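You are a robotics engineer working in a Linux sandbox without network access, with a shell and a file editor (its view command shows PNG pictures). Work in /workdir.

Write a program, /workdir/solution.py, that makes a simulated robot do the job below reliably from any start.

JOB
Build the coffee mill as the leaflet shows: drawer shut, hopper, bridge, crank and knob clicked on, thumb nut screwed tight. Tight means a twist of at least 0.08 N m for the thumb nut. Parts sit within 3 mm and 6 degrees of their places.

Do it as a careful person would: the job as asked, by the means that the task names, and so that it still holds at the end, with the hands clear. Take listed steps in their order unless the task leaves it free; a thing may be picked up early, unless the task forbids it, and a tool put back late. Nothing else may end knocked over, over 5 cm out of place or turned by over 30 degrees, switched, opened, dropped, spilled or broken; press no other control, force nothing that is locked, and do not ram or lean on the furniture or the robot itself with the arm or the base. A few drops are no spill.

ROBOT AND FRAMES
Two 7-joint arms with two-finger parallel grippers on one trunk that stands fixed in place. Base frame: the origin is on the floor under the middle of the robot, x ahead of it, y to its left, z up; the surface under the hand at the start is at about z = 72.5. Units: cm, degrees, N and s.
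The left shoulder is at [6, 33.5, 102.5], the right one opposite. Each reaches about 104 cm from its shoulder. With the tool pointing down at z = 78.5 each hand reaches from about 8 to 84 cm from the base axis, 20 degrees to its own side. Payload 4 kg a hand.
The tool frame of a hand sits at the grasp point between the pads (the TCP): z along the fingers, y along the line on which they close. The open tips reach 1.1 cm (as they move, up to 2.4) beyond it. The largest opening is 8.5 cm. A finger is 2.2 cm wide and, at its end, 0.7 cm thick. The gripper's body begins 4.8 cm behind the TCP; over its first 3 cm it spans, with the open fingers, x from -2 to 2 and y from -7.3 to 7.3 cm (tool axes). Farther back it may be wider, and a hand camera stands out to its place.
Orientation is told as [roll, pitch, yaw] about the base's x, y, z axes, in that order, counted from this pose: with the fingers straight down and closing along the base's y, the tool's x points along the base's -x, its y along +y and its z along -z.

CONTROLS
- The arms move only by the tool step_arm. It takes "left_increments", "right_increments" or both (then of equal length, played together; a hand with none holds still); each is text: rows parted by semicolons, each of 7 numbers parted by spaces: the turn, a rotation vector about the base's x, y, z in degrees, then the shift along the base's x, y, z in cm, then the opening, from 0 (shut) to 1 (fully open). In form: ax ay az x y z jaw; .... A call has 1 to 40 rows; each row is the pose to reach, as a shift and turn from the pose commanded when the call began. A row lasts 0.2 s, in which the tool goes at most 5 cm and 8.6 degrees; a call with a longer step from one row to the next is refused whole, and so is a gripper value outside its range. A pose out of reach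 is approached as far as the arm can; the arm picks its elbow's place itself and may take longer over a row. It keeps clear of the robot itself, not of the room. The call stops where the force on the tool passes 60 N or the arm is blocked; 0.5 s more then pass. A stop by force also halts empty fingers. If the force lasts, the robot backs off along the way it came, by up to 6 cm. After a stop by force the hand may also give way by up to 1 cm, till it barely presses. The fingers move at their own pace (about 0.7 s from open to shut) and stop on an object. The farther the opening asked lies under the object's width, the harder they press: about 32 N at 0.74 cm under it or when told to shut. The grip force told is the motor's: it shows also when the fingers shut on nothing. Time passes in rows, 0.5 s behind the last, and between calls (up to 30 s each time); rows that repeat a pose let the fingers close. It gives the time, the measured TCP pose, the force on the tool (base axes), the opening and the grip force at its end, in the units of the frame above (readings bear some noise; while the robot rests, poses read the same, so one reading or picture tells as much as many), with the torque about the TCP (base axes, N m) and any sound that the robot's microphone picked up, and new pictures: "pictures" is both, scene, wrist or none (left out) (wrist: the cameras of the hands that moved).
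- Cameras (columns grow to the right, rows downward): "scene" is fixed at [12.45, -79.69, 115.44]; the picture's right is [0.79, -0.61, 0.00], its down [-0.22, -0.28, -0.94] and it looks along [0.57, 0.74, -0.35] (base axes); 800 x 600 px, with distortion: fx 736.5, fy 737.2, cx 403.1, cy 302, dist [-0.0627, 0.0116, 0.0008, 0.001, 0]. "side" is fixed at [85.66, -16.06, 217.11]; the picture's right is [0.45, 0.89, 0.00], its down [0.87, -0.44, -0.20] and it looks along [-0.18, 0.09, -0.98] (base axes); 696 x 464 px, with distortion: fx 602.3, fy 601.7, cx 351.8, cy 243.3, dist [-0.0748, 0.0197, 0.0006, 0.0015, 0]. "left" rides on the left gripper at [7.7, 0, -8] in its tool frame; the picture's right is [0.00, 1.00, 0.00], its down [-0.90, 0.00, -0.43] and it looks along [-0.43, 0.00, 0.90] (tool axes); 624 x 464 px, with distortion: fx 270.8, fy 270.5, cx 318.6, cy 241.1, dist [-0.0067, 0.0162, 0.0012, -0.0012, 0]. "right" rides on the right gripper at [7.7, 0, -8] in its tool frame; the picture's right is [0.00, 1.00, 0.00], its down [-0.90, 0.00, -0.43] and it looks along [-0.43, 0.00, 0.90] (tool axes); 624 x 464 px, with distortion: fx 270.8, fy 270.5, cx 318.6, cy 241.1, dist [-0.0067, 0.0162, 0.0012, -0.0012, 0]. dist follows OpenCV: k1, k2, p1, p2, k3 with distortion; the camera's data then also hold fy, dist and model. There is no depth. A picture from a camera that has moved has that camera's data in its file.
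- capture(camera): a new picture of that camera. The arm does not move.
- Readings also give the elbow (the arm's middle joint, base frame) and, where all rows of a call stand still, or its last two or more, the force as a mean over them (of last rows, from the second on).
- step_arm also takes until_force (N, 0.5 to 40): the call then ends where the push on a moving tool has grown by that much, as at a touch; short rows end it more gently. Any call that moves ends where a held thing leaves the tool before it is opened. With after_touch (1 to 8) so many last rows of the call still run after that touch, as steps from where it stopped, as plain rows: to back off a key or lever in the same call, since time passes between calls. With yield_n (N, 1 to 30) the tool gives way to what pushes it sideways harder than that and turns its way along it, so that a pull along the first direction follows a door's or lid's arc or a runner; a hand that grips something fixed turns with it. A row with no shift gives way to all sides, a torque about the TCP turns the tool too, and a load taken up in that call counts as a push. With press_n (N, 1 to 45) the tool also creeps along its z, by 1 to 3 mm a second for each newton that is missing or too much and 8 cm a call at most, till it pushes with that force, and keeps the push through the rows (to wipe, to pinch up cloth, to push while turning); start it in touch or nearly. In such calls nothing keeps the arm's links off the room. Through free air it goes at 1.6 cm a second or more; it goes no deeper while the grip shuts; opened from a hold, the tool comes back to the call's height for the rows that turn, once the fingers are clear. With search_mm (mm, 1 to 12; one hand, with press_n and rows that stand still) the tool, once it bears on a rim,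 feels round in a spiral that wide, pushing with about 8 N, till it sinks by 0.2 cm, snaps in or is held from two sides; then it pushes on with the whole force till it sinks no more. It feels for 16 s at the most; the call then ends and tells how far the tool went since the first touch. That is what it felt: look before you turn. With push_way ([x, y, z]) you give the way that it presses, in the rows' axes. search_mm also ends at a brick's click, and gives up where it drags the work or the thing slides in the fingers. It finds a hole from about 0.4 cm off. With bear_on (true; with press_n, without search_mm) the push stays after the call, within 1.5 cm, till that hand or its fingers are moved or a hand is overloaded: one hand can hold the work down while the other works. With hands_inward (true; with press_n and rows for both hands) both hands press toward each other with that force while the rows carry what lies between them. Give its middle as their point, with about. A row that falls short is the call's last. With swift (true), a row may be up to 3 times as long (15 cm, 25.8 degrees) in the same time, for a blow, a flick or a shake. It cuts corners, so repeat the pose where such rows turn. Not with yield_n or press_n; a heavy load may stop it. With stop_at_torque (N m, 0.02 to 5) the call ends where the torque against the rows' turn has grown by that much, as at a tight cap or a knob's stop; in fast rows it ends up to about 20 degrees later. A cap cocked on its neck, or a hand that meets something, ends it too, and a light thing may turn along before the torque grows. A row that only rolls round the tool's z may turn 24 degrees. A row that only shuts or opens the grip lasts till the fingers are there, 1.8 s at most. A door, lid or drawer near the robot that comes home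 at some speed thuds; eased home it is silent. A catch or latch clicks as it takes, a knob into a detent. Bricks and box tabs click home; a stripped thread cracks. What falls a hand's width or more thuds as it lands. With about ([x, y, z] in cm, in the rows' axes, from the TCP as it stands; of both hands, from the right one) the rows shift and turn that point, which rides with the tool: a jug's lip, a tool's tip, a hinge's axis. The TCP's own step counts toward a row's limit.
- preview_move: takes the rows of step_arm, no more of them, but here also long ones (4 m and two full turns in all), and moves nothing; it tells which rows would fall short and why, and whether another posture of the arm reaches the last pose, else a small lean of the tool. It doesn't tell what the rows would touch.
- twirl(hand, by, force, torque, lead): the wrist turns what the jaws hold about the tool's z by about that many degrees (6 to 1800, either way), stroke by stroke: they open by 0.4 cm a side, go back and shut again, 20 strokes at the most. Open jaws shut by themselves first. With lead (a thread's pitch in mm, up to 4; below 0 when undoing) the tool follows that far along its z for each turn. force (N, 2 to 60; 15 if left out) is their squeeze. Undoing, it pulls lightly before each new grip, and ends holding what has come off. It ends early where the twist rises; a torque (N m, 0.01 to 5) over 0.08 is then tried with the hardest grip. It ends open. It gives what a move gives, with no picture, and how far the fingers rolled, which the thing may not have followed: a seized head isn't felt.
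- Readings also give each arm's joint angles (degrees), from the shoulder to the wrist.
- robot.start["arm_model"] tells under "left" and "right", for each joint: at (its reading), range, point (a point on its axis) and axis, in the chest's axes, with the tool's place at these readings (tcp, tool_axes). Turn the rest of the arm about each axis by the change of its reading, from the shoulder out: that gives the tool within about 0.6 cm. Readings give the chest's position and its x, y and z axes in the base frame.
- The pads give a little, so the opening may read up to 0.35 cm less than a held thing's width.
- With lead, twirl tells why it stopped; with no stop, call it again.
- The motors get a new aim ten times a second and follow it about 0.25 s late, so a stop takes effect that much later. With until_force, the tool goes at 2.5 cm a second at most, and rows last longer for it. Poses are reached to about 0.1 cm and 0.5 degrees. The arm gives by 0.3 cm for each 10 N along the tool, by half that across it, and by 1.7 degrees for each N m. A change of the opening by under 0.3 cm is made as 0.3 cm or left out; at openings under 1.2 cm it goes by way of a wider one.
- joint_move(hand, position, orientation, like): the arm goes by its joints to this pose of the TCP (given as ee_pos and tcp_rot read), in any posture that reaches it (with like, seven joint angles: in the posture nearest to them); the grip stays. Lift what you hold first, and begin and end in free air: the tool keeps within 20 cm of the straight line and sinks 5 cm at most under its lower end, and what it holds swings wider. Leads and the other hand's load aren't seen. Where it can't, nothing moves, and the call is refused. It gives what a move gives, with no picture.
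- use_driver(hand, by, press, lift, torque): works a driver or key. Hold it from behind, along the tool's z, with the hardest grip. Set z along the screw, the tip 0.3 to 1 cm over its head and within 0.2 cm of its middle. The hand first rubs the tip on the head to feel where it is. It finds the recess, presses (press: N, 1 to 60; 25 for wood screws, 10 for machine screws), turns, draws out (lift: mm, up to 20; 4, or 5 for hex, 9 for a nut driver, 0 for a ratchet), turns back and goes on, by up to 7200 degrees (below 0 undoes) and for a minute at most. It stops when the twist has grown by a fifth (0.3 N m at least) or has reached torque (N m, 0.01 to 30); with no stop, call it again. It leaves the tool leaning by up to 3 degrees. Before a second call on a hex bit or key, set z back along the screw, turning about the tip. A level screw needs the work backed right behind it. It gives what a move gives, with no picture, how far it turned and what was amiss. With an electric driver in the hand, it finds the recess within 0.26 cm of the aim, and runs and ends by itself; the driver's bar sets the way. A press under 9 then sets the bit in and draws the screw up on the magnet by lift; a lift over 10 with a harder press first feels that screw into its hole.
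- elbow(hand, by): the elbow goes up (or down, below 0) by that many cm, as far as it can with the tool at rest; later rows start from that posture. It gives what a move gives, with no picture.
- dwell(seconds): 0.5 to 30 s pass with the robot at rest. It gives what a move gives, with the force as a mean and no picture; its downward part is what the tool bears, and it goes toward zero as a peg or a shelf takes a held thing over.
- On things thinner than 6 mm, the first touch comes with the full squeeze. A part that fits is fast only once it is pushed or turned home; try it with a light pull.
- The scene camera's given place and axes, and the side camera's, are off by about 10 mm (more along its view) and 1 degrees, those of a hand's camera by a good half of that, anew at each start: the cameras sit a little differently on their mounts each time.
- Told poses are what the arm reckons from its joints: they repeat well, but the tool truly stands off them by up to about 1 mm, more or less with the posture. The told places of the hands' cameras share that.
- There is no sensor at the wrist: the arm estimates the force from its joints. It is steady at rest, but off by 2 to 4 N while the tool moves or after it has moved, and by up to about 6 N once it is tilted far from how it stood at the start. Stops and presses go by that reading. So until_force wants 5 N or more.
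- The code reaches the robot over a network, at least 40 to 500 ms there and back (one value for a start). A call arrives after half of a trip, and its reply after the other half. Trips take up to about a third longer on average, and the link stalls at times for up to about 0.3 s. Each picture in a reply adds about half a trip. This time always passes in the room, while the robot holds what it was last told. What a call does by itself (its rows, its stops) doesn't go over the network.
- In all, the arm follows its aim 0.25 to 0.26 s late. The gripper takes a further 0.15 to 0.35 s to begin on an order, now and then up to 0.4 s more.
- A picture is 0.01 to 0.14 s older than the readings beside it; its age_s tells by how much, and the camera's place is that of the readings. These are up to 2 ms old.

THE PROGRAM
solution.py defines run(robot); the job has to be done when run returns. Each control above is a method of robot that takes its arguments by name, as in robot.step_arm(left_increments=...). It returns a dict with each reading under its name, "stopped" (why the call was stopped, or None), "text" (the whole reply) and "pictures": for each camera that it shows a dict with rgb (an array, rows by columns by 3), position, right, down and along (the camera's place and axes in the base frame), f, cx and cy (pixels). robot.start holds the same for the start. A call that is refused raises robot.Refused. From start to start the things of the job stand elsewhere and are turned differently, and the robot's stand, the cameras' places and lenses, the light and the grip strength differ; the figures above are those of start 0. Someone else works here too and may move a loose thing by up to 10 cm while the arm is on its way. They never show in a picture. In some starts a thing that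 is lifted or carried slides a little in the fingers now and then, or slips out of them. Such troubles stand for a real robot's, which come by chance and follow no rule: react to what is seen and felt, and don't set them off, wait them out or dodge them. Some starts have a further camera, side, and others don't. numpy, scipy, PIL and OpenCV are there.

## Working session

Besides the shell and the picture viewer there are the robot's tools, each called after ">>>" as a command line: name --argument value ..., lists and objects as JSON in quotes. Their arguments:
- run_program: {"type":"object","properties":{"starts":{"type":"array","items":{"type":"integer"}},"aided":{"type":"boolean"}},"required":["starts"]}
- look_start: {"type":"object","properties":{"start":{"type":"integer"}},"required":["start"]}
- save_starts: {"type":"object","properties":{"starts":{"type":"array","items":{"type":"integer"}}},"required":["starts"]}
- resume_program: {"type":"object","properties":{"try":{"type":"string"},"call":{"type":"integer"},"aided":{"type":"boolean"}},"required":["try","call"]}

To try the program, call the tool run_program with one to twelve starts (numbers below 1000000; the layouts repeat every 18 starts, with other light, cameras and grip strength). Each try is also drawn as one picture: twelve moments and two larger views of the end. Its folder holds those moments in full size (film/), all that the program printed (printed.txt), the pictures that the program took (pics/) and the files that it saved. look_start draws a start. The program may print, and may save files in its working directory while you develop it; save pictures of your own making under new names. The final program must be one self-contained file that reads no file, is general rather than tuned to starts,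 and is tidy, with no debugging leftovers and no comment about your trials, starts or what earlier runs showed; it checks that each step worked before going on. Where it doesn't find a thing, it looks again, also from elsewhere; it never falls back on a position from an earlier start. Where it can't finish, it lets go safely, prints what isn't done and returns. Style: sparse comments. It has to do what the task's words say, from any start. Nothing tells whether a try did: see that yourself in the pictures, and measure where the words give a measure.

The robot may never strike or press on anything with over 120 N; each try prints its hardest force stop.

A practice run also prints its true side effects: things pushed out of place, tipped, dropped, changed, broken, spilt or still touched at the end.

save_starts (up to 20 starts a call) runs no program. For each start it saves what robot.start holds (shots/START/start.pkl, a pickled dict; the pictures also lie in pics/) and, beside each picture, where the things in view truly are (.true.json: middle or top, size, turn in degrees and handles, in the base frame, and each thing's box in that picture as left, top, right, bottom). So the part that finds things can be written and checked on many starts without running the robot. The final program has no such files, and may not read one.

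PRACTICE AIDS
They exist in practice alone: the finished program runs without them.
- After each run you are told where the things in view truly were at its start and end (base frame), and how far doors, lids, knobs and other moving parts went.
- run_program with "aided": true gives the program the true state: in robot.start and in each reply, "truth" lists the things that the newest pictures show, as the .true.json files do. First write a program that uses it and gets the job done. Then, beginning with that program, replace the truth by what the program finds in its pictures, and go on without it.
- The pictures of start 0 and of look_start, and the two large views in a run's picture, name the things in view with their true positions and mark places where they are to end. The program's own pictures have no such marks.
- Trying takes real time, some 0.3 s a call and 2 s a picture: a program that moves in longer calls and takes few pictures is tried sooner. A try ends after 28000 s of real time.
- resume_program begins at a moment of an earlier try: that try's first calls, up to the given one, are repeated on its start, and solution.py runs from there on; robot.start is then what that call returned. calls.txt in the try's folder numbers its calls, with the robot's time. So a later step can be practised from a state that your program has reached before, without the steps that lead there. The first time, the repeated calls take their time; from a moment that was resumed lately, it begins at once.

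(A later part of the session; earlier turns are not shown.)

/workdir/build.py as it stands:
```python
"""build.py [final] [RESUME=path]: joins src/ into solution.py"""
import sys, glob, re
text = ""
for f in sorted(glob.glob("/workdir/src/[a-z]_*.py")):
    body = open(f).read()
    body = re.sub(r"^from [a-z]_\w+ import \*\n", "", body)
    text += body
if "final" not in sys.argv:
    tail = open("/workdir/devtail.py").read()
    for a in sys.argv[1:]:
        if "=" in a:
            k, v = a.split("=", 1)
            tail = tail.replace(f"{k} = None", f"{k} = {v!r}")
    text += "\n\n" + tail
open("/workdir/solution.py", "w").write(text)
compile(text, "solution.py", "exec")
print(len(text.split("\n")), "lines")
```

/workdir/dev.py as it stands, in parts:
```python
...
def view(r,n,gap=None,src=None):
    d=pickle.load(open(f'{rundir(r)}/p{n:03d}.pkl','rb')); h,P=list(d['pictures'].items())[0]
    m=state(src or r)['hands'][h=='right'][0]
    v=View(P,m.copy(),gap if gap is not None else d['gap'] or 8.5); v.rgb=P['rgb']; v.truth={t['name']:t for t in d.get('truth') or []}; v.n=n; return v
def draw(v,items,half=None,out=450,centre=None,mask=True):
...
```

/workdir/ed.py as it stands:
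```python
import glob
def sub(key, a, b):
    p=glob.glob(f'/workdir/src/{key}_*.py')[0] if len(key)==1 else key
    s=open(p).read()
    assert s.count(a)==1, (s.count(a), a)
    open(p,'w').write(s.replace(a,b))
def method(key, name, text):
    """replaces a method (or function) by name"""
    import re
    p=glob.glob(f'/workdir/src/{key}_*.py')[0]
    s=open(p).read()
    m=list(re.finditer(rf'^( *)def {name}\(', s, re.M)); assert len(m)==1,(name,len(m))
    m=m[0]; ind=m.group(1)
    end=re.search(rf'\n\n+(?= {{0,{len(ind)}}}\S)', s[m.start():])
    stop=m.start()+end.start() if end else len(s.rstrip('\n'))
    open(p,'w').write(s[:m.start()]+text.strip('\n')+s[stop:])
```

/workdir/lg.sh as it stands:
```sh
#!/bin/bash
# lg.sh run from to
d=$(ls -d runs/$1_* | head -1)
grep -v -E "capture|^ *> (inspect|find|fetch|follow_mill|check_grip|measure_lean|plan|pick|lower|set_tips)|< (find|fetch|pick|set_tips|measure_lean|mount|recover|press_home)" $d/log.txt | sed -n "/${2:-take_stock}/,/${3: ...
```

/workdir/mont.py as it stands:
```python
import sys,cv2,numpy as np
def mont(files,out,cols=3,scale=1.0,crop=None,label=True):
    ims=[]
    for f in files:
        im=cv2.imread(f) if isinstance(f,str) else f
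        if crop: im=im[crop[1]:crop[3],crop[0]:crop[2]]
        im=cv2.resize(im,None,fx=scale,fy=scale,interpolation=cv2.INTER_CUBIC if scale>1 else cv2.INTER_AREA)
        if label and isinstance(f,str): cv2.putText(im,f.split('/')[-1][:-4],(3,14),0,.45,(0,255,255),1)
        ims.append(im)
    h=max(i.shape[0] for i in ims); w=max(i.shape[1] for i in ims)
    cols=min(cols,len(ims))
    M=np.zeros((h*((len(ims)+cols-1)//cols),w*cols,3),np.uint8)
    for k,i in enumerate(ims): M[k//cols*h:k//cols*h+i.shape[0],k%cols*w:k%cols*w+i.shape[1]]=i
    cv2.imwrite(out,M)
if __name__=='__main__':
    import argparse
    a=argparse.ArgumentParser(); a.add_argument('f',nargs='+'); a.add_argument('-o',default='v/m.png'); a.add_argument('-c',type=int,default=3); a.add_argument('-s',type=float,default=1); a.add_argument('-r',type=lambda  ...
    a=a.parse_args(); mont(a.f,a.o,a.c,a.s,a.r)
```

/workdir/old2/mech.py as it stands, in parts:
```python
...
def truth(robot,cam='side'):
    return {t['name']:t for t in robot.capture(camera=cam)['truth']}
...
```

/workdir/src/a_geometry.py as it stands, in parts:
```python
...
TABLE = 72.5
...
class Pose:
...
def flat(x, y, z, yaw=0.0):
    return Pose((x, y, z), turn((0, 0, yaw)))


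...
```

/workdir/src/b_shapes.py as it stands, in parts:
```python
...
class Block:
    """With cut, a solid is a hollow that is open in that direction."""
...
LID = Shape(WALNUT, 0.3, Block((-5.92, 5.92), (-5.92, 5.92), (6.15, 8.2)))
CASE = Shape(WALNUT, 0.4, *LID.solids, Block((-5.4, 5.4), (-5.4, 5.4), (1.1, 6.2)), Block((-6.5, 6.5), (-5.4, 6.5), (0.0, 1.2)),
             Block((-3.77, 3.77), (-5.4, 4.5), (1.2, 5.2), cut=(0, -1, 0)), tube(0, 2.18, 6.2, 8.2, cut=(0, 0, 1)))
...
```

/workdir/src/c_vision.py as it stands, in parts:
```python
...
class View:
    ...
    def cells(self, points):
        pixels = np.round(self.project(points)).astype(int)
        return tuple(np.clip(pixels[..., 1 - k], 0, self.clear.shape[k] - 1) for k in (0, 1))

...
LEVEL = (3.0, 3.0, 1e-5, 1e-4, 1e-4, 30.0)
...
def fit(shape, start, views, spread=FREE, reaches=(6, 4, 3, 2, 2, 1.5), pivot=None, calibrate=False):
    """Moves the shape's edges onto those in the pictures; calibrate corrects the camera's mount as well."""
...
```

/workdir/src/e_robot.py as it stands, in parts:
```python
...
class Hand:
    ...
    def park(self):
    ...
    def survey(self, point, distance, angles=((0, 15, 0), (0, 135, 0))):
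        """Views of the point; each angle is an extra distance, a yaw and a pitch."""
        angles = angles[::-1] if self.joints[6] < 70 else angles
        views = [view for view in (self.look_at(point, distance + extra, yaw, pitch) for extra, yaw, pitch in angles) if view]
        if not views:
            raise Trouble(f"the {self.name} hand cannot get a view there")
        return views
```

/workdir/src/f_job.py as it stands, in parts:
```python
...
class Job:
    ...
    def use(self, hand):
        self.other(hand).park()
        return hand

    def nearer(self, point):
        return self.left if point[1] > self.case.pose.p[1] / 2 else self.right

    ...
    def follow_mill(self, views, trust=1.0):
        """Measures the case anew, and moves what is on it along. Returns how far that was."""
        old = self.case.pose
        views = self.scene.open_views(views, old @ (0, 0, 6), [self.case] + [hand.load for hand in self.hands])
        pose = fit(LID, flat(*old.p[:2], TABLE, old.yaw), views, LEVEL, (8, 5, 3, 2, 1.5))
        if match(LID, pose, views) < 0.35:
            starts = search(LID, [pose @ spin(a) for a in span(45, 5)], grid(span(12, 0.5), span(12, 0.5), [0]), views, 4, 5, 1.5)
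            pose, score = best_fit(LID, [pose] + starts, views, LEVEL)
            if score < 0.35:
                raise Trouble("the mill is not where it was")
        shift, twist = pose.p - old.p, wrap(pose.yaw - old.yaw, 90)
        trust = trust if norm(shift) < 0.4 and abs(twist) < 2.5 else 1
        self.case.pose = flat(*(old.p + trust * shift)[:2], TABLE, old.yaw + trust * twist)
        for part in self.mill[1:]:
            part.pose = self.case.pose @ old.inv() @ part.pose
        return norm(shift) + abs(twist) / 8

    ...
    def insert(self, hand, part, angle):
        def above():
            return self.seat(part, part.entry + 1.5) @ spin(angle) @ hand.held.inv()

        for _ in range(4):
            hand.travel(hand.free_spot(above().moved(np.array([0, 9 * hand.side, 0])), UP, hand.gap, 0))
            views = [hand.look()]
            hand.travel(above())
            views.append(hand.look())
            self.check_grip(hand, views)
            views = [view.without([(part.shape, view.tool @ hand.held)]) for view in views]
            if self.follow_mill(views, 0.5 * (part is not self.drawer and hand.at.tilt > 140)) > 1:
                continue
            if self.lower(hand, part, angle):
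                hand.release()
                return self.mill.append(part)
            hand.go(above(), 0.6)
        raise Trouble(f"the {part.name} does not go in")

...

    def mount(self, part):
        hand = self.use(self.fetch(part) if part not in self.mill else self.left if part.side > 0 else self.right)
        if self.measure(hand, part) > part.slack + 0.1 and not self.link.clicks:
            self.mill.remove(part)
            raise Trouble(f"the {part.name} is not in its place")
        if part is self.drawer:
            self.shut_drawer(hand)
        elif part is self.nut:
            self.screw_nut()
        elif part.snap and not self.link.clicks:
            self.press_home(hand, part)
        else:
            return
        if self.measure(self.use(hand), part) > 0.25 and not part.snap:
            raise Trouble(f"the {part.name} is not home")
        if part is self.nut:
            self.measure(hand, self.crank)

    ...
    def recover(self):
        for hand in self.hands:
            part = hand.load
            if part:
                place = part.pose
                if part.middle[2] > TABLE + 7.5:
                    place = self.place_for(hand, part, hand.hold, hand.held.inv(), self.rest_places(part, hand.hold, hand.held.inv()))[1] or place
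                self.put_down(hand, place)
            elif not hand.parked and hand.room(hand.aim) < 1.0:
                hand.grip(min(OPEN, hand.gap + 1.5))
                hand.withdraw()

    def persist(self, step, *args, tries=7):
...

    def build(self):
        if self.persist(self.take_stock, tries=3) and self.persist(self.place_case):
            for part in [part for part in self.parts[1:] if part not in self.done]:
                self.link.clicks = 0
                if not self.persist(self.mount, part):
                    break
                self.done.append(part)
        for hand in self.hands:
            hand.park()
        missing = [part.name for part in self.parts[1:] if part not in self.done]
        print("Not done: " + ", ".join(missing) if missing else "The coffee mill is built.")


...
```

View /workdir/v/m.png

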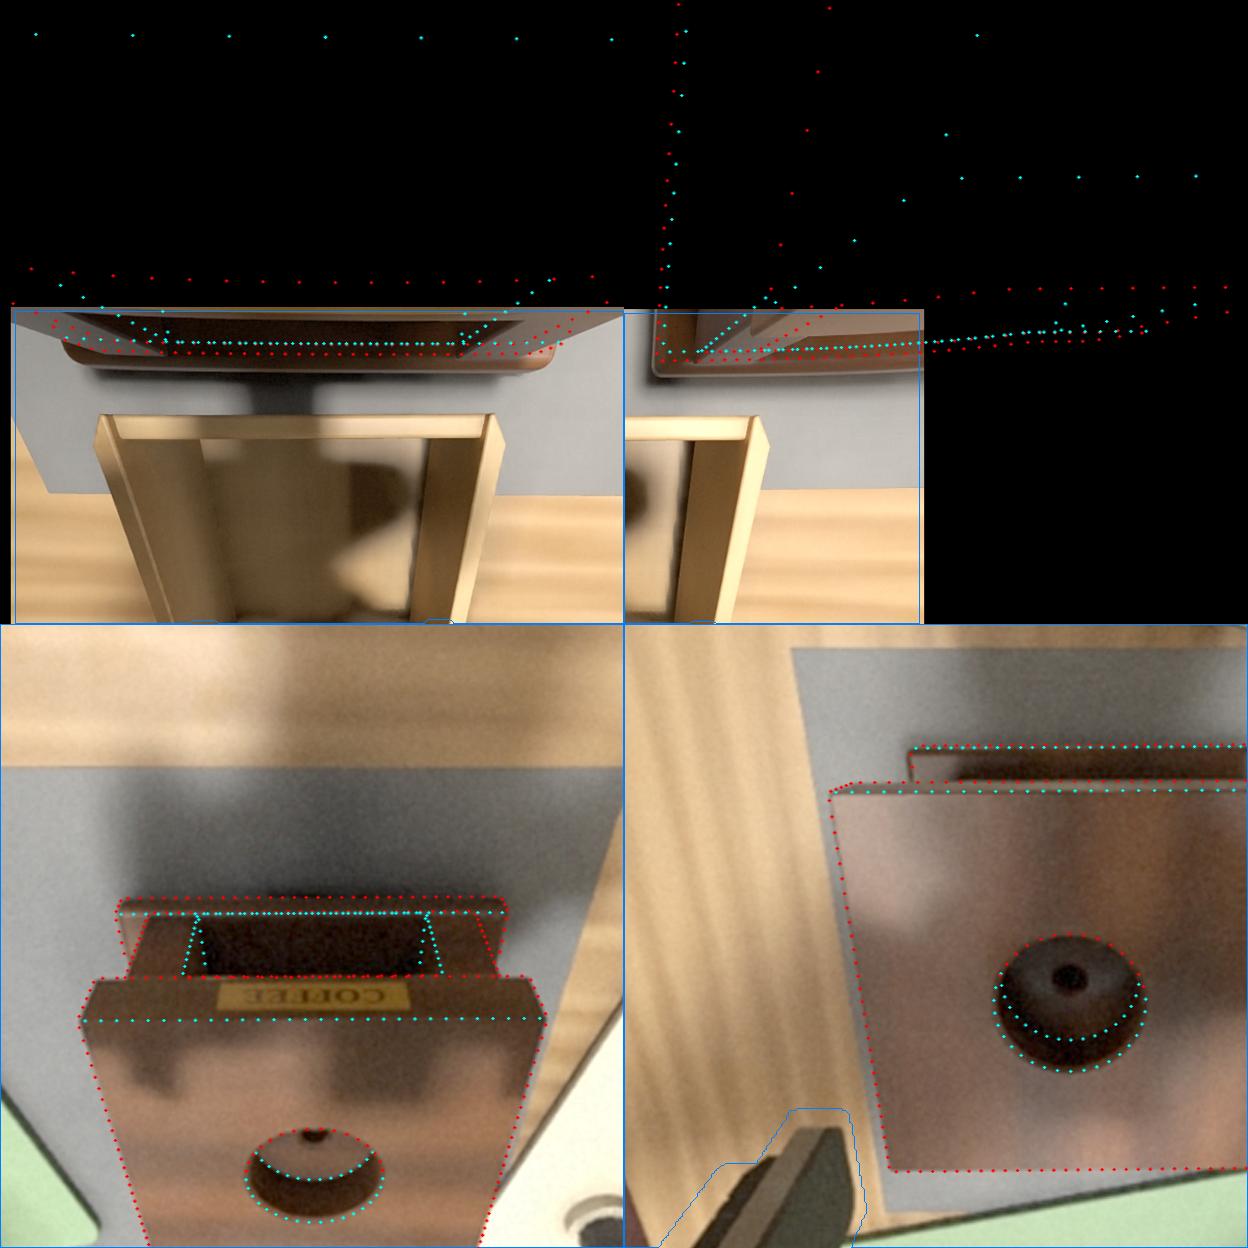

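```bash
cd /workdir && ls runs | tr '\n' ' '; ./lg.sh 029 "STATE drawer" "STATE ring" | head -60; ./lg.sh 030 "STATE drawer" "STATE ring" | head -30
```

```text
002_start4 003_start4 004_start7 006_start27 007_start22 008_start27 009_start27 010_start27 011_start27 012_start27 013_start27 014_start27 015_start27 016_start27 017_start11 018_start11 019_start11 020_start11 021_start11 022_start11 023_start11 024_start36 024_start37 024_start38 024_start39 024_start40 024_start41 024_start42 024_start43 024_start44 025_start36 026_start37 026_start38 026_start39 026_start40 026_start41 026_start42 026_start43 026_start44 026_start45 027_start46 027_start47 027_start48 027_start49 027_start50 027_start51 027_start52 027_start53 028_start47 029_start47 030_start27 031_start27 STATE drawer at call 61
> mount drawer
 #62 right 3 [47.89 -4.28 101.58] [0.0 -21.9 0.3] F [0.0 -0.3 -1.1] gap 8.53 
 #63 joint_move right [35.99 -42.01 105.48] [-0.1 -0.2 -69.7] F [1.1 0.0 -0.8] gap 8.53 
 #64 left 8 [42.27 16.88 88.32] [0.1 -0.1 14.8] F [0.9 1.5 -0.7] gap 8.53 
 #66 left 17 [46.18 15.87 88.46] [-0.1 -0.2 135.2] F [-0.4 -0.1 -1.1] gap 8.53 
 best_fit <42.50 20.18 73.29 y-142.8 t0.5> 0.64
 < inspect [<42.50 20.15 73.30 y-142.8 t0.0> 0.64 [V65 V67]] pose <42.55 20.05 73.22 y-143.2 t0.6>
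 < plan [<0.00 1.60 2.70 y0.0 t180.0> [<42.40 -4.06 73.67 y-89.4 t0.2> <35.70 -4.13 73.66 y-89.4 t0.2>]] pose <42.50 20.15 73.30 y-142.8 t0.0>
 #68 left 3 [43.51 18.88 80.91] [-0.2 0.1 127.3] F [0.3 0.4 1.0] gap 8.53 
 #70 left 7 [('uf' 8)] [43.51 18.85 75.96] [-0.1 0.0 127.3] F [-0.2 0.1 1.2] gap 8.53 
 #71 left 1 [43.54 18.88 76.01] [-0.2 0.1 127.3] F [-0.1 0.2 3.1] gap 7.39 
 #72 left 2 [43.56 18.89 76.97] [0.0 0.2 127.4] F [-0.4 0.6 -1.4] gap 7.39 
 > insert left drawer 0.00
 #73 left 15 [37.34 -4.14 76.3] [0.1 0.2 -179.7] F [-0.1 0.1 -1.3] gap 7.39 
 best_fit <-1.60 0.09 2.82 y110.5 t179.8> 0.52
 < check_grip held <-1.60 0.09 2.82 y110.5 t179.8> [126.9 127.49 0.27]
 #75 left 3 [39.03 -3.99 76.43] [0.4 0.6 -178.6] F [-0.3 -0.5 -2.1] gap 7.39 
 #76 left 15 [('uf' 7)] [44.3 -4.02 76.47] [0.3 0.6 -178.8] F [0.1 -2.0 -1.0] gap 7.39 
 < lower True pose <42.50 20.15 73.30 y-142.8 t0.0>
 #77 left 1 [44.3 -4.01 76.46] [0.3 0.7 -178.8] F [0.9 -0.5 -0.6] gap 8.47 
 #78 left 3 [44.28 -3.95 80.51] [0.4 0.7 -178.8] F [1.1 0.3 -3.1] gap 8.47 
 < insert pose <42.67 -4.13 73.68 y-89.1 t0.5>
 > shut_drawer left
 #79 left 4 [37.96 -4.22 79.72] [0.1 0.1 -179.2] F [0.5 0.5 0.8] gap 0.0 
 #80 left 5 [('uf' 8)] [38.01 -4.23 77.23] [0.1 0.0 -179.2] F [0.8 0.4 1.3] gap 0.0 
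 #81 left 19 [('uf' 12)] [43.25 -4.11 77.21] [0.1 -0.2 -179.3] F [-6.1 -1.1 0.2] gap 0.0 
 #82 left 2 [41.94 -4.06 77.21] [0.1 0.1 -179.2] F [0.8 -0.9 -0.1] gap 0.0 
 #83 left 1 [42.01 -4.12 78.22] [0.2 0.1 -179.2] F [-0.6 -0.8 -1.4] gap 0.0 
 < shut_drawer
 > measure left drawer
 #84 left 20 [45.59 -5.37 86.92] [0.3 -9.9 40.5] F [0.3 -0.3 -1.1] gap 8.53 
 #86 left 7 [43.56 -4.05 86.46] [-0.2 -20.3 -0.1] F [1.0 -0.3 0.1] gap 8.53 
 < follow_mill 0.24 case <52.70 -3.97 72.49 y-90.0 t0.2>
 best_fit <47.23 -3.95 73.69 y-90.3 t0.5> 0.31
 < measure True pose <47.23 -3.95 73.69 y-90.3 t0.5>
STATE ring at call 87
STATE drawer at call 141
> mount drawer
 #142 right 3 [48.42 -7.16 101.53] [0.3 -22.0 -0.4] F [-0.8 -0.7 -1.6] gap 8.51 
 #143 joint_move right [35.98 -42.04 105.5] [0.0 0.2 -70.1] F [-0.1 0.8 -0.3] gap 8.51 
 #144 left 9 [49.72 14.17 88.48] [0.2 -0.1 14.8] F [-1.1 0.0 -0.5] gap 8.51 
 #146 left 17 [53.6 13.0 88.45] [0.3 -0.1 134.9] F [-2.0 0.3 -1.3] gap 8.51 
 best_fit <49.27 16.57 73.22 y-122.3 t0.4> 0.65
 < inspect [<49.27 16.58 73.30 y-122.4 t0.0> 0.65 [V145 V147]] pose <49.29 16.47 73.24 y-122.3 t0.5>
 < plan [<0.00 1.60 2.70 y0.0 t180.0> [<42.94 -7.13 73.70 y-90.3 t0.0> <36.24 -7.10 73.70 y-90.3 t0.0>]] pose <49.27 16.58 73.30 y-122.4 t0.0>
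 #148 left 3 [50.63 15.71 80.95] [-0.1 0.0 147.6] F [-1.2 1.2 0.6] gap 8.51 
 #150 left 7 [('uf' 8)] [50.61 15.63 75.96] [-0.1 0.0 147.5] F [-0.9 0.8 -0.2] gap 8.51 
 #151 left 1 [50.6 15.64 75.97] [-0.1 0.0 147.5] F [-0.8 1.2 -0.1] gap 7.39 
 #152 left 3 [50.62 15.6 77.53] [-0.1 0.0 147.5] F [-2.1 0.9 -1.4] gap 7.39 
 > insert left drawer 0.00
 #153 left 17 [37.82 -3.17 76.32] [0.1 0.3 179.6] F [-1.4 -0.7 -0.9] gap 7.39 
 #155 left 3 [37.84 -7.22 76.39] [-0.1 -0.1 179.7] F [-0.9 1.2 0.1] gap 7.39 
 best_fit <-1.74 0.04 2.81 y163.7 t179.9> 0.44
 < check_grip CG drawer moved [-0.14 0.02 0.11] turned [0.09 -0.12 0.0] ERR [-0.04 0.01 -0.14] tilt 0/0 NOM [0.09 0.04 -0.03] tilt 0/0
 #157 left 3 [39.65 -7.07 76.54] [0.2 0.3 179.7] F [-1.8 0.7 -0.6] gap 7.39 
 #158 left 15 [('uf' 7)] [44.88 -7.13 76.51] [0.2 0.3 179.6] F [0.1 0.4 -1.5] gap 7.39 
 < lower True pose <49.27 16.58 73.30 y-122.4 t0.0>
 #159 left 1 [44.87 -7.13 76.51] [0.2 0.3 179.6] F [0.1 0.4 -1.1] gap 8.48 
 #160 left 5 [44.82 -7.16 83.06] [0.2 0.3 179.6] F [-1.2 0.1 -1.3] gap 8.48 
 < insert pose <43.15 -7.10 73.72 y-90.1 t0.2>
 > shut_drawer left
 #161 left 1 [44.83 -7.15 83.08] [0.2 0.3 179.6] F [-0.7 0.7 -0.5] gap 0.0 
 #162 left 4 [38.38 -7.09 79.87] [0.2 0.2 179.7] F [-1.0 0.3 -1.6] gap 0.0 
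 #163 left 5 [('uf' 8)] [38.38 -7.09 77.34] [0.2 0.2 179.7] F [-2.0 0.5 0.0] gap 0.0 
 #164 left 19 [('uf' 12)] [43.63 -7.22 77.29] [0.1 -0.3 -180.0] F [-5.7 1.0 1.7] gap 0.0 
 #165 left 2 [42.42 -7.2 77.33] [0.2 0.0 -179.9] F [-1.1 0.7 -0.7] gap 0.0 
```

```bash
cd /workdir && cat > t.py <<'E'
from dev import *
ims=[]
for r,n,case in ((29,74,flat(52.7,-3.97,72.5,-90)),(30,154,None),(30,156,None),(31,84,None),(29,85,flat(52.7,-3.97,72.5,-90)),(29,87,flat(52.7,-3.97,72.5,-90))):
    v=view(r,n); t=v.truth.get('coffee mill case'); print(r,n,t, v.mount)
    if t: case=flat(*t['centre'][:2],72.5,t['yaw'])@Pose((0,-0.29,0))
    ims.append(draw(v,[(CASE,case)],half=312,out=624)[:400+80])
mont(ims,'v/m.png',2)
E
python t.py
```

```text
29 74 {'name': 'coffee mill case', 'centre': [52.8, -4.1, 76.6], 'size': [13.2, 12.6, 8.2], 'yaw': -89.0, 'tilt': 0, 'foot_top_z': [72.5, 80.7]} [ 0.4   0.5   0.66 -1.45 -0.18 -0.34]
30 154 {'name': 'coffee mill case', 'centre': [53.2, -7.1, 76.6], 'size': [13.2, 12.6, 8.2], 'yaw': -90.0, 'tilt': 0, 'foot_top_z': [72.5, 80.7]} [ 0.75 -0.38  1.73  0.07  0.06  0.14]
30 156 {'name': 'coffee mill case', 'centre': [53.2, -7.1, 76.6], 'size': [13.2, 12.6, 8.2], 'yaw': -90.0, 'tilt': 0, 'foot_top_z': [72.5, 80.7]} [ 0.75 -0.38  1.73  0.07  0.06  0.14]
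31 84 {'name': 'coffee mill case', 'centre': [59.2, -6.2, 76.6], 'size': [13.2, 12.6, 8.2], 'yaw': -90.0, 'tilt': 0, 'foot_top_z': [72.5, 80.7]} [ 0.73 -0.41  1.72 -0.01  0.11  0.21]
29 85 {'name': 'coffee mill case', 'centre': [53.1, -4.0, 76.6], 'size': [13.2, 12.6, 8.2], 'yaw': -90.0, 'tilt': 0, 'foot_top_z': [72.5, 80.7]} [ 0.4   0.5   0.66 -1.45 -0.18 -0.34]
29 87 {'name': 'coffee mill case', 'centre': [53.1, -4.0, 76.6], 'size': [13.2, 12.6, 8.2], 'yaw': -90.0, 'tilt': 0, 'foot_top_z': [72.5, 80.7]} [ 0.4   0.5   0.66 -1.45 -0.18 -0.34]
```

View /workdir/v/m.png

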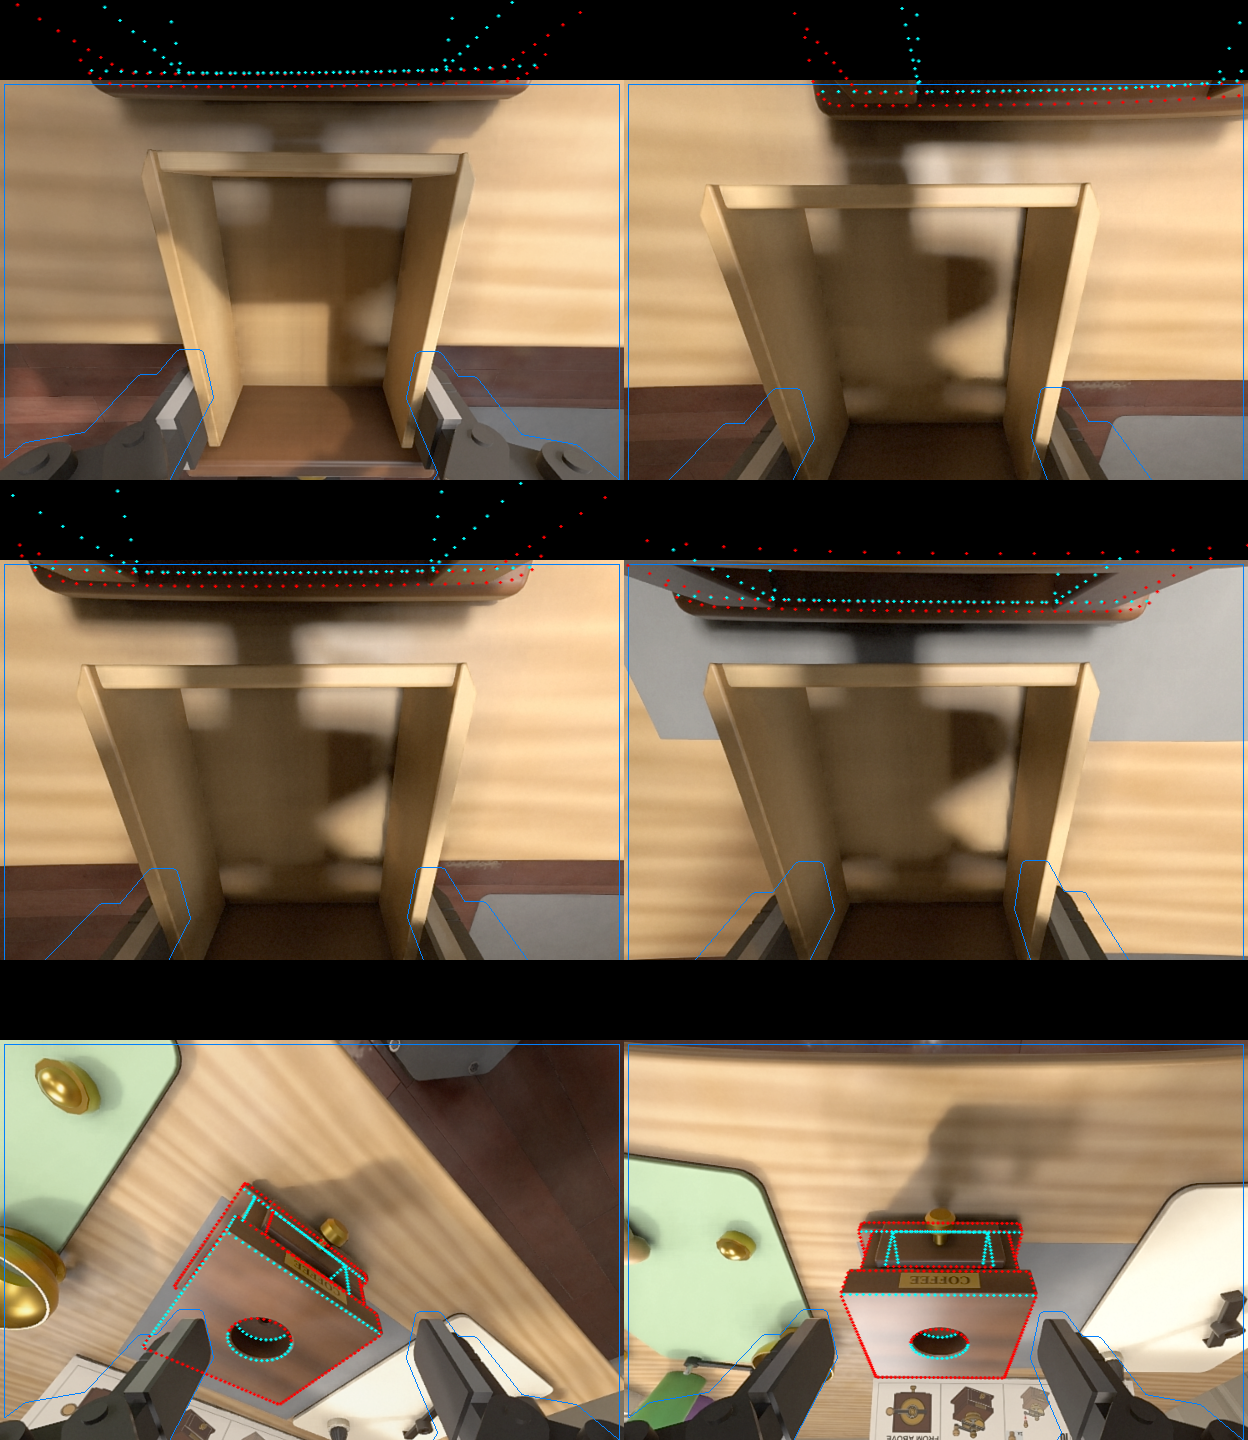

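```bash
cd /workdir && cat > t.py <<'E'
from ed import *
sub('b',"Block((-6.5, 6.5), (-5.4, 6.5), (0.0, 1.2))","Block((-6.5, 6.5), (-5.85, 6.5), (0.0, 1.2))")
sub('f',"""        pose = fit(LID, flat(*old.p[:2], TABLE, old.yaw), views, LEVEL, (8, 5, 3, 2, 1.5))
""","""        if max(view.clear[view.cells(old @ LID.points)].mean() for view in views) < 0.25:
            return 0.0
        pose = fit(LID, old, views, LEVEL, (8, 5, 3, 2, 1.5))
""")
sub('f',"0.5 * (part is not self.drawer and hand.at.tilt > 140)","0.5 * (hand.at.tilt > 140)")
sub('f',"""    def mount(self, part):
""","""    def mount(self, part):
        if self.boldness:
            self.follow_mill(self.use(self.nearer(part.middle if part.pose else part.last)).survey(self.case.middle, 32))
""")
sub('f',"""        for hand in self.hands:
            hand.park()
        missing""","""        self.persist(self.stand_clear, tries=2)
        missing""")
sub('f',"""    def build(self):""","""    def stand_clear(self):
        for hand in self.hands:
            hand.park()

    def build(self):""")
E
python t.py && python build.py
```

```text
1514 lines
```

>>> run_program --starts '[27]' --aided true

```text
start 27: the program ran to its end; ended at 1089 s after 454 calls; force stops 0; side effects: none; picture: runs/032_start27/film.png
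truly, at the start (base frame, cm): coffee mill case middle [56.7, -8.1, 76.6], turned 13.0 degrees; grounds drawer middle [51.9, 14.8, 75.5], turned -122.0 degrees; burr ring middle [60.3, 29.0, 74.5], turned 34.0 degrees; burr spindle middle [69.7, 8.6, 79.1], turned -103.0 degrees; notched collar middle [61.8, -36.2, 73.7], turned -138.0 degrees; bean hopper middle [70.5, -27.6, 75.3], turned -172.0 degrees; bearing bridge middle [73.7, 18.4, 74.3], turned -146.0 degrees; mill crank middle [70.3, -39.7, 74.4], turned -167.0 degrees; thumb nut middle [41.4, -28.3, 73.4], turned -29.0 degrees; crank knob middle [49.2, -29.3, 74.5], turned -46.0 degrees; cream prep board middle [61.2, 16.2, 73.4], turned -103.0 degrees; green prep board middle [59.7, -31.5, 72.9], turned -77.0 degrees; coffee mill leaflet middle [90.9, 0.0, 85.8], turned -93.0 degrees
truly, at the end (base frame, cm): coffee mill case middle [59.2, -7.5, 76.6], turned -90.0 degrees; grounds drawer middle [56.5, -7.6, 75.9], turned -90.0 degrees; burr ring middle [60.3, 29.0, 74.5], turned 34.0 degrees; burr spindle middle [69.7, 8.6, 79.1], turned -103.0 degrees; notched collar middle [61.8, -36.2, 73.7], turned -138.0 degrees; bean hopper middle [70.5, -27.6, 75.3], turned -172.0 degrees; bearing bridge middle [73.7, 18.4, 74.3], turned -146.0 degrees; mill crank middle [70.3, -39.7, 74.4], turned -167.0 degrees; thumb nut middle [41.4, -28.3, 73.4], turned -29.0 degrees; crank knob middle [49.2, -29.3, 74.5], turned -46.0 degrees; green prep board middle [59.7, -31.5, 72.9], turned -77.0 degrees
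Trouble: the case is not where it was seen.
Trouble: the drawer is not home.
Trouble: the drawer is not in its place.
Trouble: the drawer was not found.
Trouble: the drawer was not found.
Trouble: the drawer was not found.
Trouble: the drawer was not found.
Trouble: the drawer was not found.
Not done: drawer, ring, spindle, hopper, bridge, collar, crank, nut, knob
calls 454 t 1088.8 cpu 280
```

```bash
cd /workdir && ./lg.sh 032 "take_stock" | head -150 | cut -c1-170
```

```text
> take_stock
 > overview
 #1 right 1 [48.73 -24.16 101.79] [0.0 -0.1 0.0] F [0.5 -0.3 -0.1] gap 8.51 
 #2 joint_move right [35.98 -42.02 105.47] [0.3 0.0 -69.9] F [0.5 1.7 0.3] gap 8.51 
 #3 left 7 [42.0 35.97 98.0] [-0.1 0.0 0.1] F [-1.4 -1.2 -0.1] gap 8.51 
 #5 left 5 [58.01 35.92 97.94] [0.0 0.1 0.0] F [0.0 0.4 -0.1] gap 8.51 
 #7 left 7 [59.95 11.91 98.01] [-0.1 -0.2 0.1] F [-0.6 0.4 0.6] gap 8.51 
 #9 left 5 [42.02 12.04 98.03] [0.1 -0.2 -0.4] F [-1.8 -0.5 -0.7] gap 8.51 
 #11 left 1 [42.07 12.01 101.47] [0.0 -0.2 -0.3] F [-0.6 0.9 -0.5] gap 8.51 
 #12 joint_move left [35.98 41.98 105.56] [0.1 0.1 69.8] F [-2.0 0.7 -0.8] gap 8.51 
 #13 right 10 [42.05 -36.0 98.02] [-0.4 0.1 -0.2] F [0.2 -0.5 0.5] gap 8.51 
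 #15 right 5 [57.89 -35.93 97.98] [-0.2 0.1 -0.1] F [0.1 1.0 0.7] gap 8.51 
 #17 right 7 [59.9 -11.95 98.05] [0.1 -0.2 0.3] F [0.3 0.7 0.2] gap 8.51 
 #19 right 5 [41.8 -12.09 98.06] [-0.1 -0.1 0.1] F [0.2 0.3 -0.1] gap 8.51 
 < overview [V4 V6 V8 V10 V14..]
 > calibrate [V4 V6 V8 V10 V14..]
 #21 right 13 [78.08 24.33 86.64] [24.3 -44.0 -13.7] F [0.3 -1.5 -2.0] gap 8.51 
 #23 right 3 [81.17 23.25 86.59] [31.0 -34.6 -10.0] F [-0.4 -0.7 -2.2] gap 8.51 
 #25 right 13 [77.74 23.27 91.41] [38.8 24.8 -81.0] F [-0.3 -0.7 -1.7] gap 8.51 
 #27 right 6 [81.64 21.95 86.03] [16.9 48.5 -109.8] F [0.0 -0.9 -0.4] gap 8.51 
 #29 right 9 [81.25 23.26 86.56] [-30.6 34.5 170.0] F [-1.0 0.1 -1.4] gap 8.51 
 ! calibrate: the case is not where it was seen
! take_stock: the case is not where it was seen
> recover
> take_stock
 > overview
 #31 right 21 [46.83 -28.67 96.56] [1.6 -5.6 22.3] F [0.8 1.0 -0.3] gap 8.51 
 #32 right 4 [41.84 -36.05 98.05] [0.1 -0.1 0.2] F [1.2 0.3 -0.6] gap 8.51 
 #34 right 5 [57.99 -36.01 98.01] [0.0 0.1 -0.2] F [-0.2 0.8 0.3] gap 8.51 
 #36 right 7 [59.8 -11.9 98.01] [-0.2 -0.2 0.1] F [0.2 1.0 -1.7] gap 8.51 
 #38 right 5 [41.9 -12.1 98.01] [-0.1 -0.3 0.1] F [0.3 -0.4 0.9] gap 8.51 
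 #40 right 1 [41.96 -12.14 101.54] [-0.2 -0.3 0.0] F [0.7 1.1 -0.4] gap 8.51 
 #41 joint_move right [36.02 -42.0 105.55] [-0.3 0.1 -69.8] F [-0.2 1.2 0.3] gap 8.51 
 #42 left 10 [42.0 35.96 97.93] [-0.1 -0.3 0.1] F [-1.0 0.2 0.4] gap 8.51 
 #44 left 5 [57.98 36.0 97.94] [-0.3 0.1 0.2] F [-0.3 0.9 -0.1] gap 8.51 
 #46 left 7 [60.0 11.86 97.97] [0.1 0.2 -0.1] F [-1.7 2.6 -0.5] gap 8.51 
 #48 left 6 [41.91 12.04 97.97] [0.1 -0.2 0.0] F [0.0 0.6 0.0] gap 8.51 
 < overview [V33 V35 V37 V39 V43..]
 > calibrate [V33 V35 V37 V39 V43..]
 #50 left 7 [52.24 -9.6 89.68] [0.0 -22.0 -0.1] F [-1.6 0.2 -0.3] gap 8.51 
 #52 left 4 [56.72 -9.58 88.93] [-0.6 -0.2 0.0] F [-1.2 1.0 -0.1] gap 8.51 
 #54 left 13 [56.93 -12.22 94.29] [0.2 0.3 89.9] F [-0.4 1.0 -0.3] gap 8.51 
 #56 left 4 [56.77 -6.52 88.32] [-0.1 22.1 90.1] F [-0.8 1.4 0.1] gap 8.51 
 #58 left 13 [56.87 -9.68 88.82] [0.0 -0.1 -180.0] F [-0.3 1.2 1.0] gap 8.51 
 #60 left 3 [56.86 -9.6 101.49] [0.2 -0.1 179.9] F [-0.6 -0.4 0.0] gap 8.51 
 #61 joint_move left [35.96 41.98 105.52] [-0.1 -0.2 70.3] F [-0.8 0.5 0.1] gap 8.51 
 #62 right 11 [51.99 -8.24 89.61] [0.2 -22.0 -0.4] F [0.3 -0.1 -0.3] gap 8.51 
 #64 right 4 [56.59 -8.27 89.0] [0.0 -0.2 0.0] F [-0.1 2.3 -0.3] gap 8.51 
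 #66 right 13 [56.72 -5.67 94.39] [0.0 0.0 -89.9] F [0.1 1.0 -0.3] gap 8.51 
 #68 right 4 [56.58 -11.35 88.39] [0.0 21.9 -90.1] F [0.2 0.8 -1.1] gap 8.51 
 #70 right 13 [56.72 -8.35 88.94] [-0.2 -0.2 179.9] F [1.0 0.4 1.2] gap 8.51 
 < calibrate [V51 V53 V55 V57 V59..] case <56.87 -8.43 72.50 y13.2 t0.0> mounts [0.79 -0.38 1.72 0.1 0.0 0.19] [-0.05 0.12 -0.69 -0.1 0.54 0.4]
< take_stock case<56.87 -8.43 72.50 y13.2 t0.0> drawer<49.25 16.46 73.26 y-122.6 t1.1> ring<60.36 28.97 72.53 y11.2 t5.3> spindle<69.76 8.46 73.23 y-3.3 t0.8> hopper<70.5
> recover
> place_case
 #72 right 2 [56.78 -8.39 88.94] [0.1 0.3 180.0] F [0.0 2.0 -0.2] gap 8.51 
 #74 right 13 [56.74 -8.37 88.93] [0.1 0.1 -89.7] F [0.5 0.4 -0.9] gap 8.51 
 #76 right 13 [52.23 -8.42 89.68] [0.0 -22.5 -0.2] F [0.0 -0.4 -0.1] gap 8.51 
 < follow_mill 0.03 case <56.86 -8.42 72.50 y13.3 t0.0>
 < plan [right case H4.0 <0.00 -4.05 8.75 y0.0 t180.0> <59.13 -7.66 72.50 y-90.0 t0.0>] pose <56.86 -8.42 72.50 y13.3 t0.0>
 #78 right 1 [52.24 -8.42 89.66] [0.0 -22.4 -0.2] F [-0.1 -0.4 0.0] gap 6.24 
 #79 right 5 [57.63 -12.39 86.24] [0.4 0.2 13.4] F [-0.2 1.1 0.5] gap 6.24 
 #81 right 7 [('uf' 8)] [57.67 -12.33 81.25] [0.0 -0.2 13.4] F [-0.3 1.9 -0.5] gap 6.24 
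 #82 right 1 [57.68 -12.27 81.31] [-0.1 0.1 13.5] F [0.0 4.3 0.3] gap 4.17 
 #83 right 3 [57.74 -12.36 82.85] [-0.6 0.1 13.4] F [0.1 0.9 -6.9] gap 4.17 
 > put_down right <59.13 -7.66 72.50 y-90.0 t0.0>
 #84 right 14 [54.92 -7.58 82.74] [-0.6 0.0 -89.9] F [-0.6 0.8 -7.0] gap 4.17 
 #85 right 6 [('uf' 7)] [54.93 -7.59 81.33] [-0.3 0.1 -89.8] F [-0.9 -0.3 -3.9] gap 4.17 
 #86 right 1 [55.01 -7.65 81.25] [-0.2 0.1 -89.8] F [-0.5 0.3 0.2] gap 5.24 
 #87 right 2 [55.01 -7.65 84.23] [-0.2 0.1 -89.9] F [0.2 1.8 -0.5] gap 5.24 
 < put_down
 #88 right 1 [55.01 -7.64 84.22] [-0.2 0.1 -89.9] F [0.2 1.7 -0.2] gap 8.51 
 #89 right 13 [59.05 -7.48 89.02] [-0.4 -0.1 -180.0] F [-1.4 1.1 -0.7] gap 8.51 
 #91 right 13 [58.98 -7.51 88.95] [0.4 0.0 -90.0] F [-0.5 1.1 0.1] gap 8.51 
 #93 right 13 [54.35 -7.53 89.8] [-0.1 -22.1 0.0] F [-1.0 -0.5 -1.0] gap 8.51 
 < follow_mill 0.13 case <58.92 -7.57 72.50 y-89.8 t0.0>
< place_case
> recover
STATE drawer at call 94
> mount drawer
 #95 right 3 [54.35 -7.66 101.48] [-0.1 -22.1 -0.1] F [-0.6 -1.3 -1.6] gap 8.51 
 #96 joint_move right [36.01 -42.0 105.5] [0.1 0.0 -69.7] F [0.5 -0.6 0.4] gap 8.51 
 #97 left 9 [49.73 14.12 88.33] [0.2 0.3 14.7] F [-1.1 -0.3 0.5] gap 8.51 
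 #99 left 17 [53.52 13.08 88.42] [-0.2 -0.4 135.2] F [-2.5 -0.3 -0.4] gap 8.51 
 best_fit <49.26 16.58 73.23 y-122.4 t0.4> 0.67
 < inspect [<49.25 16.59 73.30 y-122.4 t0.0> 0.67] pose <49.25 16.46 73.26 y-122.6 t1.1>
 < plan [left drawer H7.4 <0.00 1.60 2.70 y0.0 t180.0> <48.66 -7.61 73.70 y-89.8 t0.0>] pose <49.25 16.59 73.30 y-122.4 t0.0>
 #101 left 3 [50.63 15.67 80.98] [0.2 0.1 147.3] F [-1.7 2.1 0.5] gap 8.51 
 #103 left 7 [('uf' 8)] [50.6 15.68 75.93] [-0.3 0.1 147.8] F [-0.6 1.1 1.0] gap 8.51 
 #104 left 1 [50.59 15.66 75.95] [-0.3 0.2 147.7] F [-0.6 1.0 1.0] gap 7.39 
 #105 left 3 [50.64 15.75 77.48] [-0.3 0.2 147.7] F [-0.8 0.6 -1.2] gap 7.39 
 > insert left drawer 0.00
 #106 left 9 [44.22 1.3 76.38] [0.1 0.1 -179.9] F [-1.6 0.2 -0.6] gap 7.39 
 #108 left 5 [44.27 -7.7 76.27] [0.0 0.1 -179.9] F [-1.4 1.0 -0.6] gap 7.39 
 best_fit <-1.71 0.05 2.81 y109.6 t179.8> 0.41
 < check_grip CG drawer moved [-0.07 0.03 0.09] turned [-0.08 0.23 0.0] ERR [-0.07 0.02 -0.09] tilt 0/0 NOM [0.01 0.05 0.0] tilt 0/0
 < follow_mill 0.00 case <58.92 -7.57 72.50 y-89.8 t0.0>
 #110 left 2 [45.42 -7.56 76.48] [-0.3 -0.4 -179.8] F [-1.0 0.1 -1.1] gap 7.39 
 #111 left 15 [('uf' 7)] [50.74 -7.6 76.49] [-0.3 -0.3 -179.8] F [-1.3 0.5 -0.4] gap 7.39 
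 < lower True pose <49.25 16.59 73.30 y-122.4 t0.0>
 #112 left 1 [50.72 -7.61 76.49] [-0.3 -0.3 -179.9] F [-1.3 0.6 0.4] gap 8.48 
 #113 left 5 [50.78 -7.59 82.96] [-0.3 -0.3 -179.9] F [-1.2 -0.4 -0.9] gap 8.48 
 < insert pose <49.06 -7.57 73.74 y-89.6 t0.2>
 > measure left drawer
 #114 left 19 [52.04 -8.93 86.92] [0.1 -9.8 40.1] F [-2.2 0.3 -1.0] gap 8.48 
 #116 left 7 [49.92 -7.61 86.47] [-0.4 -20.0 -0.1] F [-0.5 0.3 1.3] gap 8.48 
 < follow_mill 0.19 case <58.76 -7.48 72.50 y-89.9 t0.0>
 best_fit <49.03 -7.58 73.70 y-90.0 t0.0> 0.31
 < measure 4.37 pose <49.03 -7.58 73.70 y-90.0 t0.0> seat <53.40 -7.49 73.70 y-89.9 t0.0> ERR [0.08 0.02 -0.03] tilt 0/3
 > shut_drawer left
 #118 left 1 [49.91 -7.63 86.44] [-0.4 -19.9 0.0] F [-0.6 0.1 1.2] gap 0.0 
 #119 left 4 [44.17 -7.75 79.8] [0.1 -0.4 0.2] F [-0.4 -0.4 -1.3] gap 0.0 
 #120 left 5 [('uf' 8)] [44.22 -7.68 77.26] [0.2 -0.4 0.2] F [-1.0 0.4 0.2] gap 0.0 
 #121 left 19 [('uf' 12)] [49.34 -7.65 77.25] [0.3 0.1 0.0] F [-5.9 1.6 0.9] gap 0.0 
 #122 left 2 [48.19 -7.6 77.32] [0.2 -0.3 0.1] F [-1.5 1.1 -0.2] gap 0.0 
 #123 left 1 [48.19 -7.58 78.29] [0.2 -0.2 0.2] F [-0.8 0.1 0.7] gap 0.0 
 < shut_drawer
 > measure left drawer
 #124 left 1 [48.16 -7.6 78.27] [0.2 -0.2 0.1] F [-1.0 0.1 0.4] gap 8.51 
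 #125 left 4 [49.75 -7.6 86.5] [0.0 -20.0 0.2] F [-0.7 0.5 -1.0] gap 8.51 
 #127 left 7 [51.8 -8.92 86.87] [0.1 -10.2 40.0] F [-1.8 0.7 -1.1] gap 8.51 
 < follow_mill 0.14 case <58.88 -7.47 72.50 y-90.1 t0.0>
 best_fit <53.45 -7.51 73.70 y-90.1 t0.0> 0.16
 < measure inf pose <53.45 -7.51 73.70 y-90.1 t0.0> seat <53.52 -7.46 73.70 y-90.1 t0.0> ERR [0.1 0.08 -0.02] tilt 0/0
! mount: the drawer is not home
> recover
> mount drawer
 #129 left 4 [51.9 -8.8 101.55] [0.0 -10.1 39.9] F [-0.3 -0.4 -0.6] gap 8.51 
 #130 joint_move left [36.01 42.06 105.49] [-0.3 -0.1 69.8] F [-0.4 0.4 0.1] gap 8.51 
 #131 right 11 [53.1 -5.86 97.47] [0.0 -0.1 -15.3] F [-0.2 -0.2 -0.3] gap 8.51 
 #133 right 16 [63.38 -3.12 97.43] [-0.2 -0.2 -135.1] F [-0.5 0.0 0.3] gap 8.51 
 < follow_mill 0.28 case <59.09 -7.58 72.50 y-89.7 t0.0>
 #135 right 1 [63.42 -3.19 101.57] [-0.2 -0.1 -135.0] F [-0.2 1.0 -1.3] gap 8.51 
 #136 joint_move right [36.0 -42.0 105.48] [0.0 0.2 -70.2] F [-0.1 1.9 0.4] gap 8.51 
 > measure left drawer
 #137 left 14 [50.09 -7.73 86.42] [0.4 -19.8 0.0] F [-0.5 0.1 -0.1] gap 8.51 
 #139 left 7 [52.13 -9.0 86.9] [-0.5 -10.0 40.3] F [-0.7 1.5 -0.8] gap 8.51 
 < follow_mill 0.26 case <58.87 -7.49 72.50 y-89.9 t0.0>
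 best_fit <53.48 -7.50 73.70 y-89.9 t0.0> 0.22
 < measure inf pose <53.48 -7.50 73.70 y-89.9 t0.0> seat <53.51 -7.49 73.70 y-89.9 t0.0> ERR [0.13 0.1 -0.02] tilt 0/0
! mount: the drawer is not in its place
> recover
> mount drawer
 #141 left 4 [52.09 -8.91 101.53] [-0.2 -9.9 40.2] F [-0.2 0.7 -0.4] gap 8.51 
 #142 joint_move left [35.97 41.98 105.46] [-0.2 -0.1 70.2] F [-1.0 0.7 -0.5] gap 8.51 
 #143 right 11 [53.17 -5.86 97.51] [0.0 -0.4 -14.8] F [0.2 1.1 -0.3] gap 8.51 
 #145 right 17 [63.41 -3.17 97.65] [0.1 0.1 -135.0] F [0.0 0.8 -0.7] gap 8.51 
 < follow_mill 0.21 case <59.04 -7.57 72.50 y-89.8 t0.0>
 #147 right 4 [58.16 -5.86 88.93] [0.1 0.1 -134.9] F [-0.1 0.8 -1.1] gap 8.51 
 #149 right 16 [54.23 -6.91 88.89] [0.0 -0.2 -15.1] F [0.1 1.1 0.4] gap 8.51 
```

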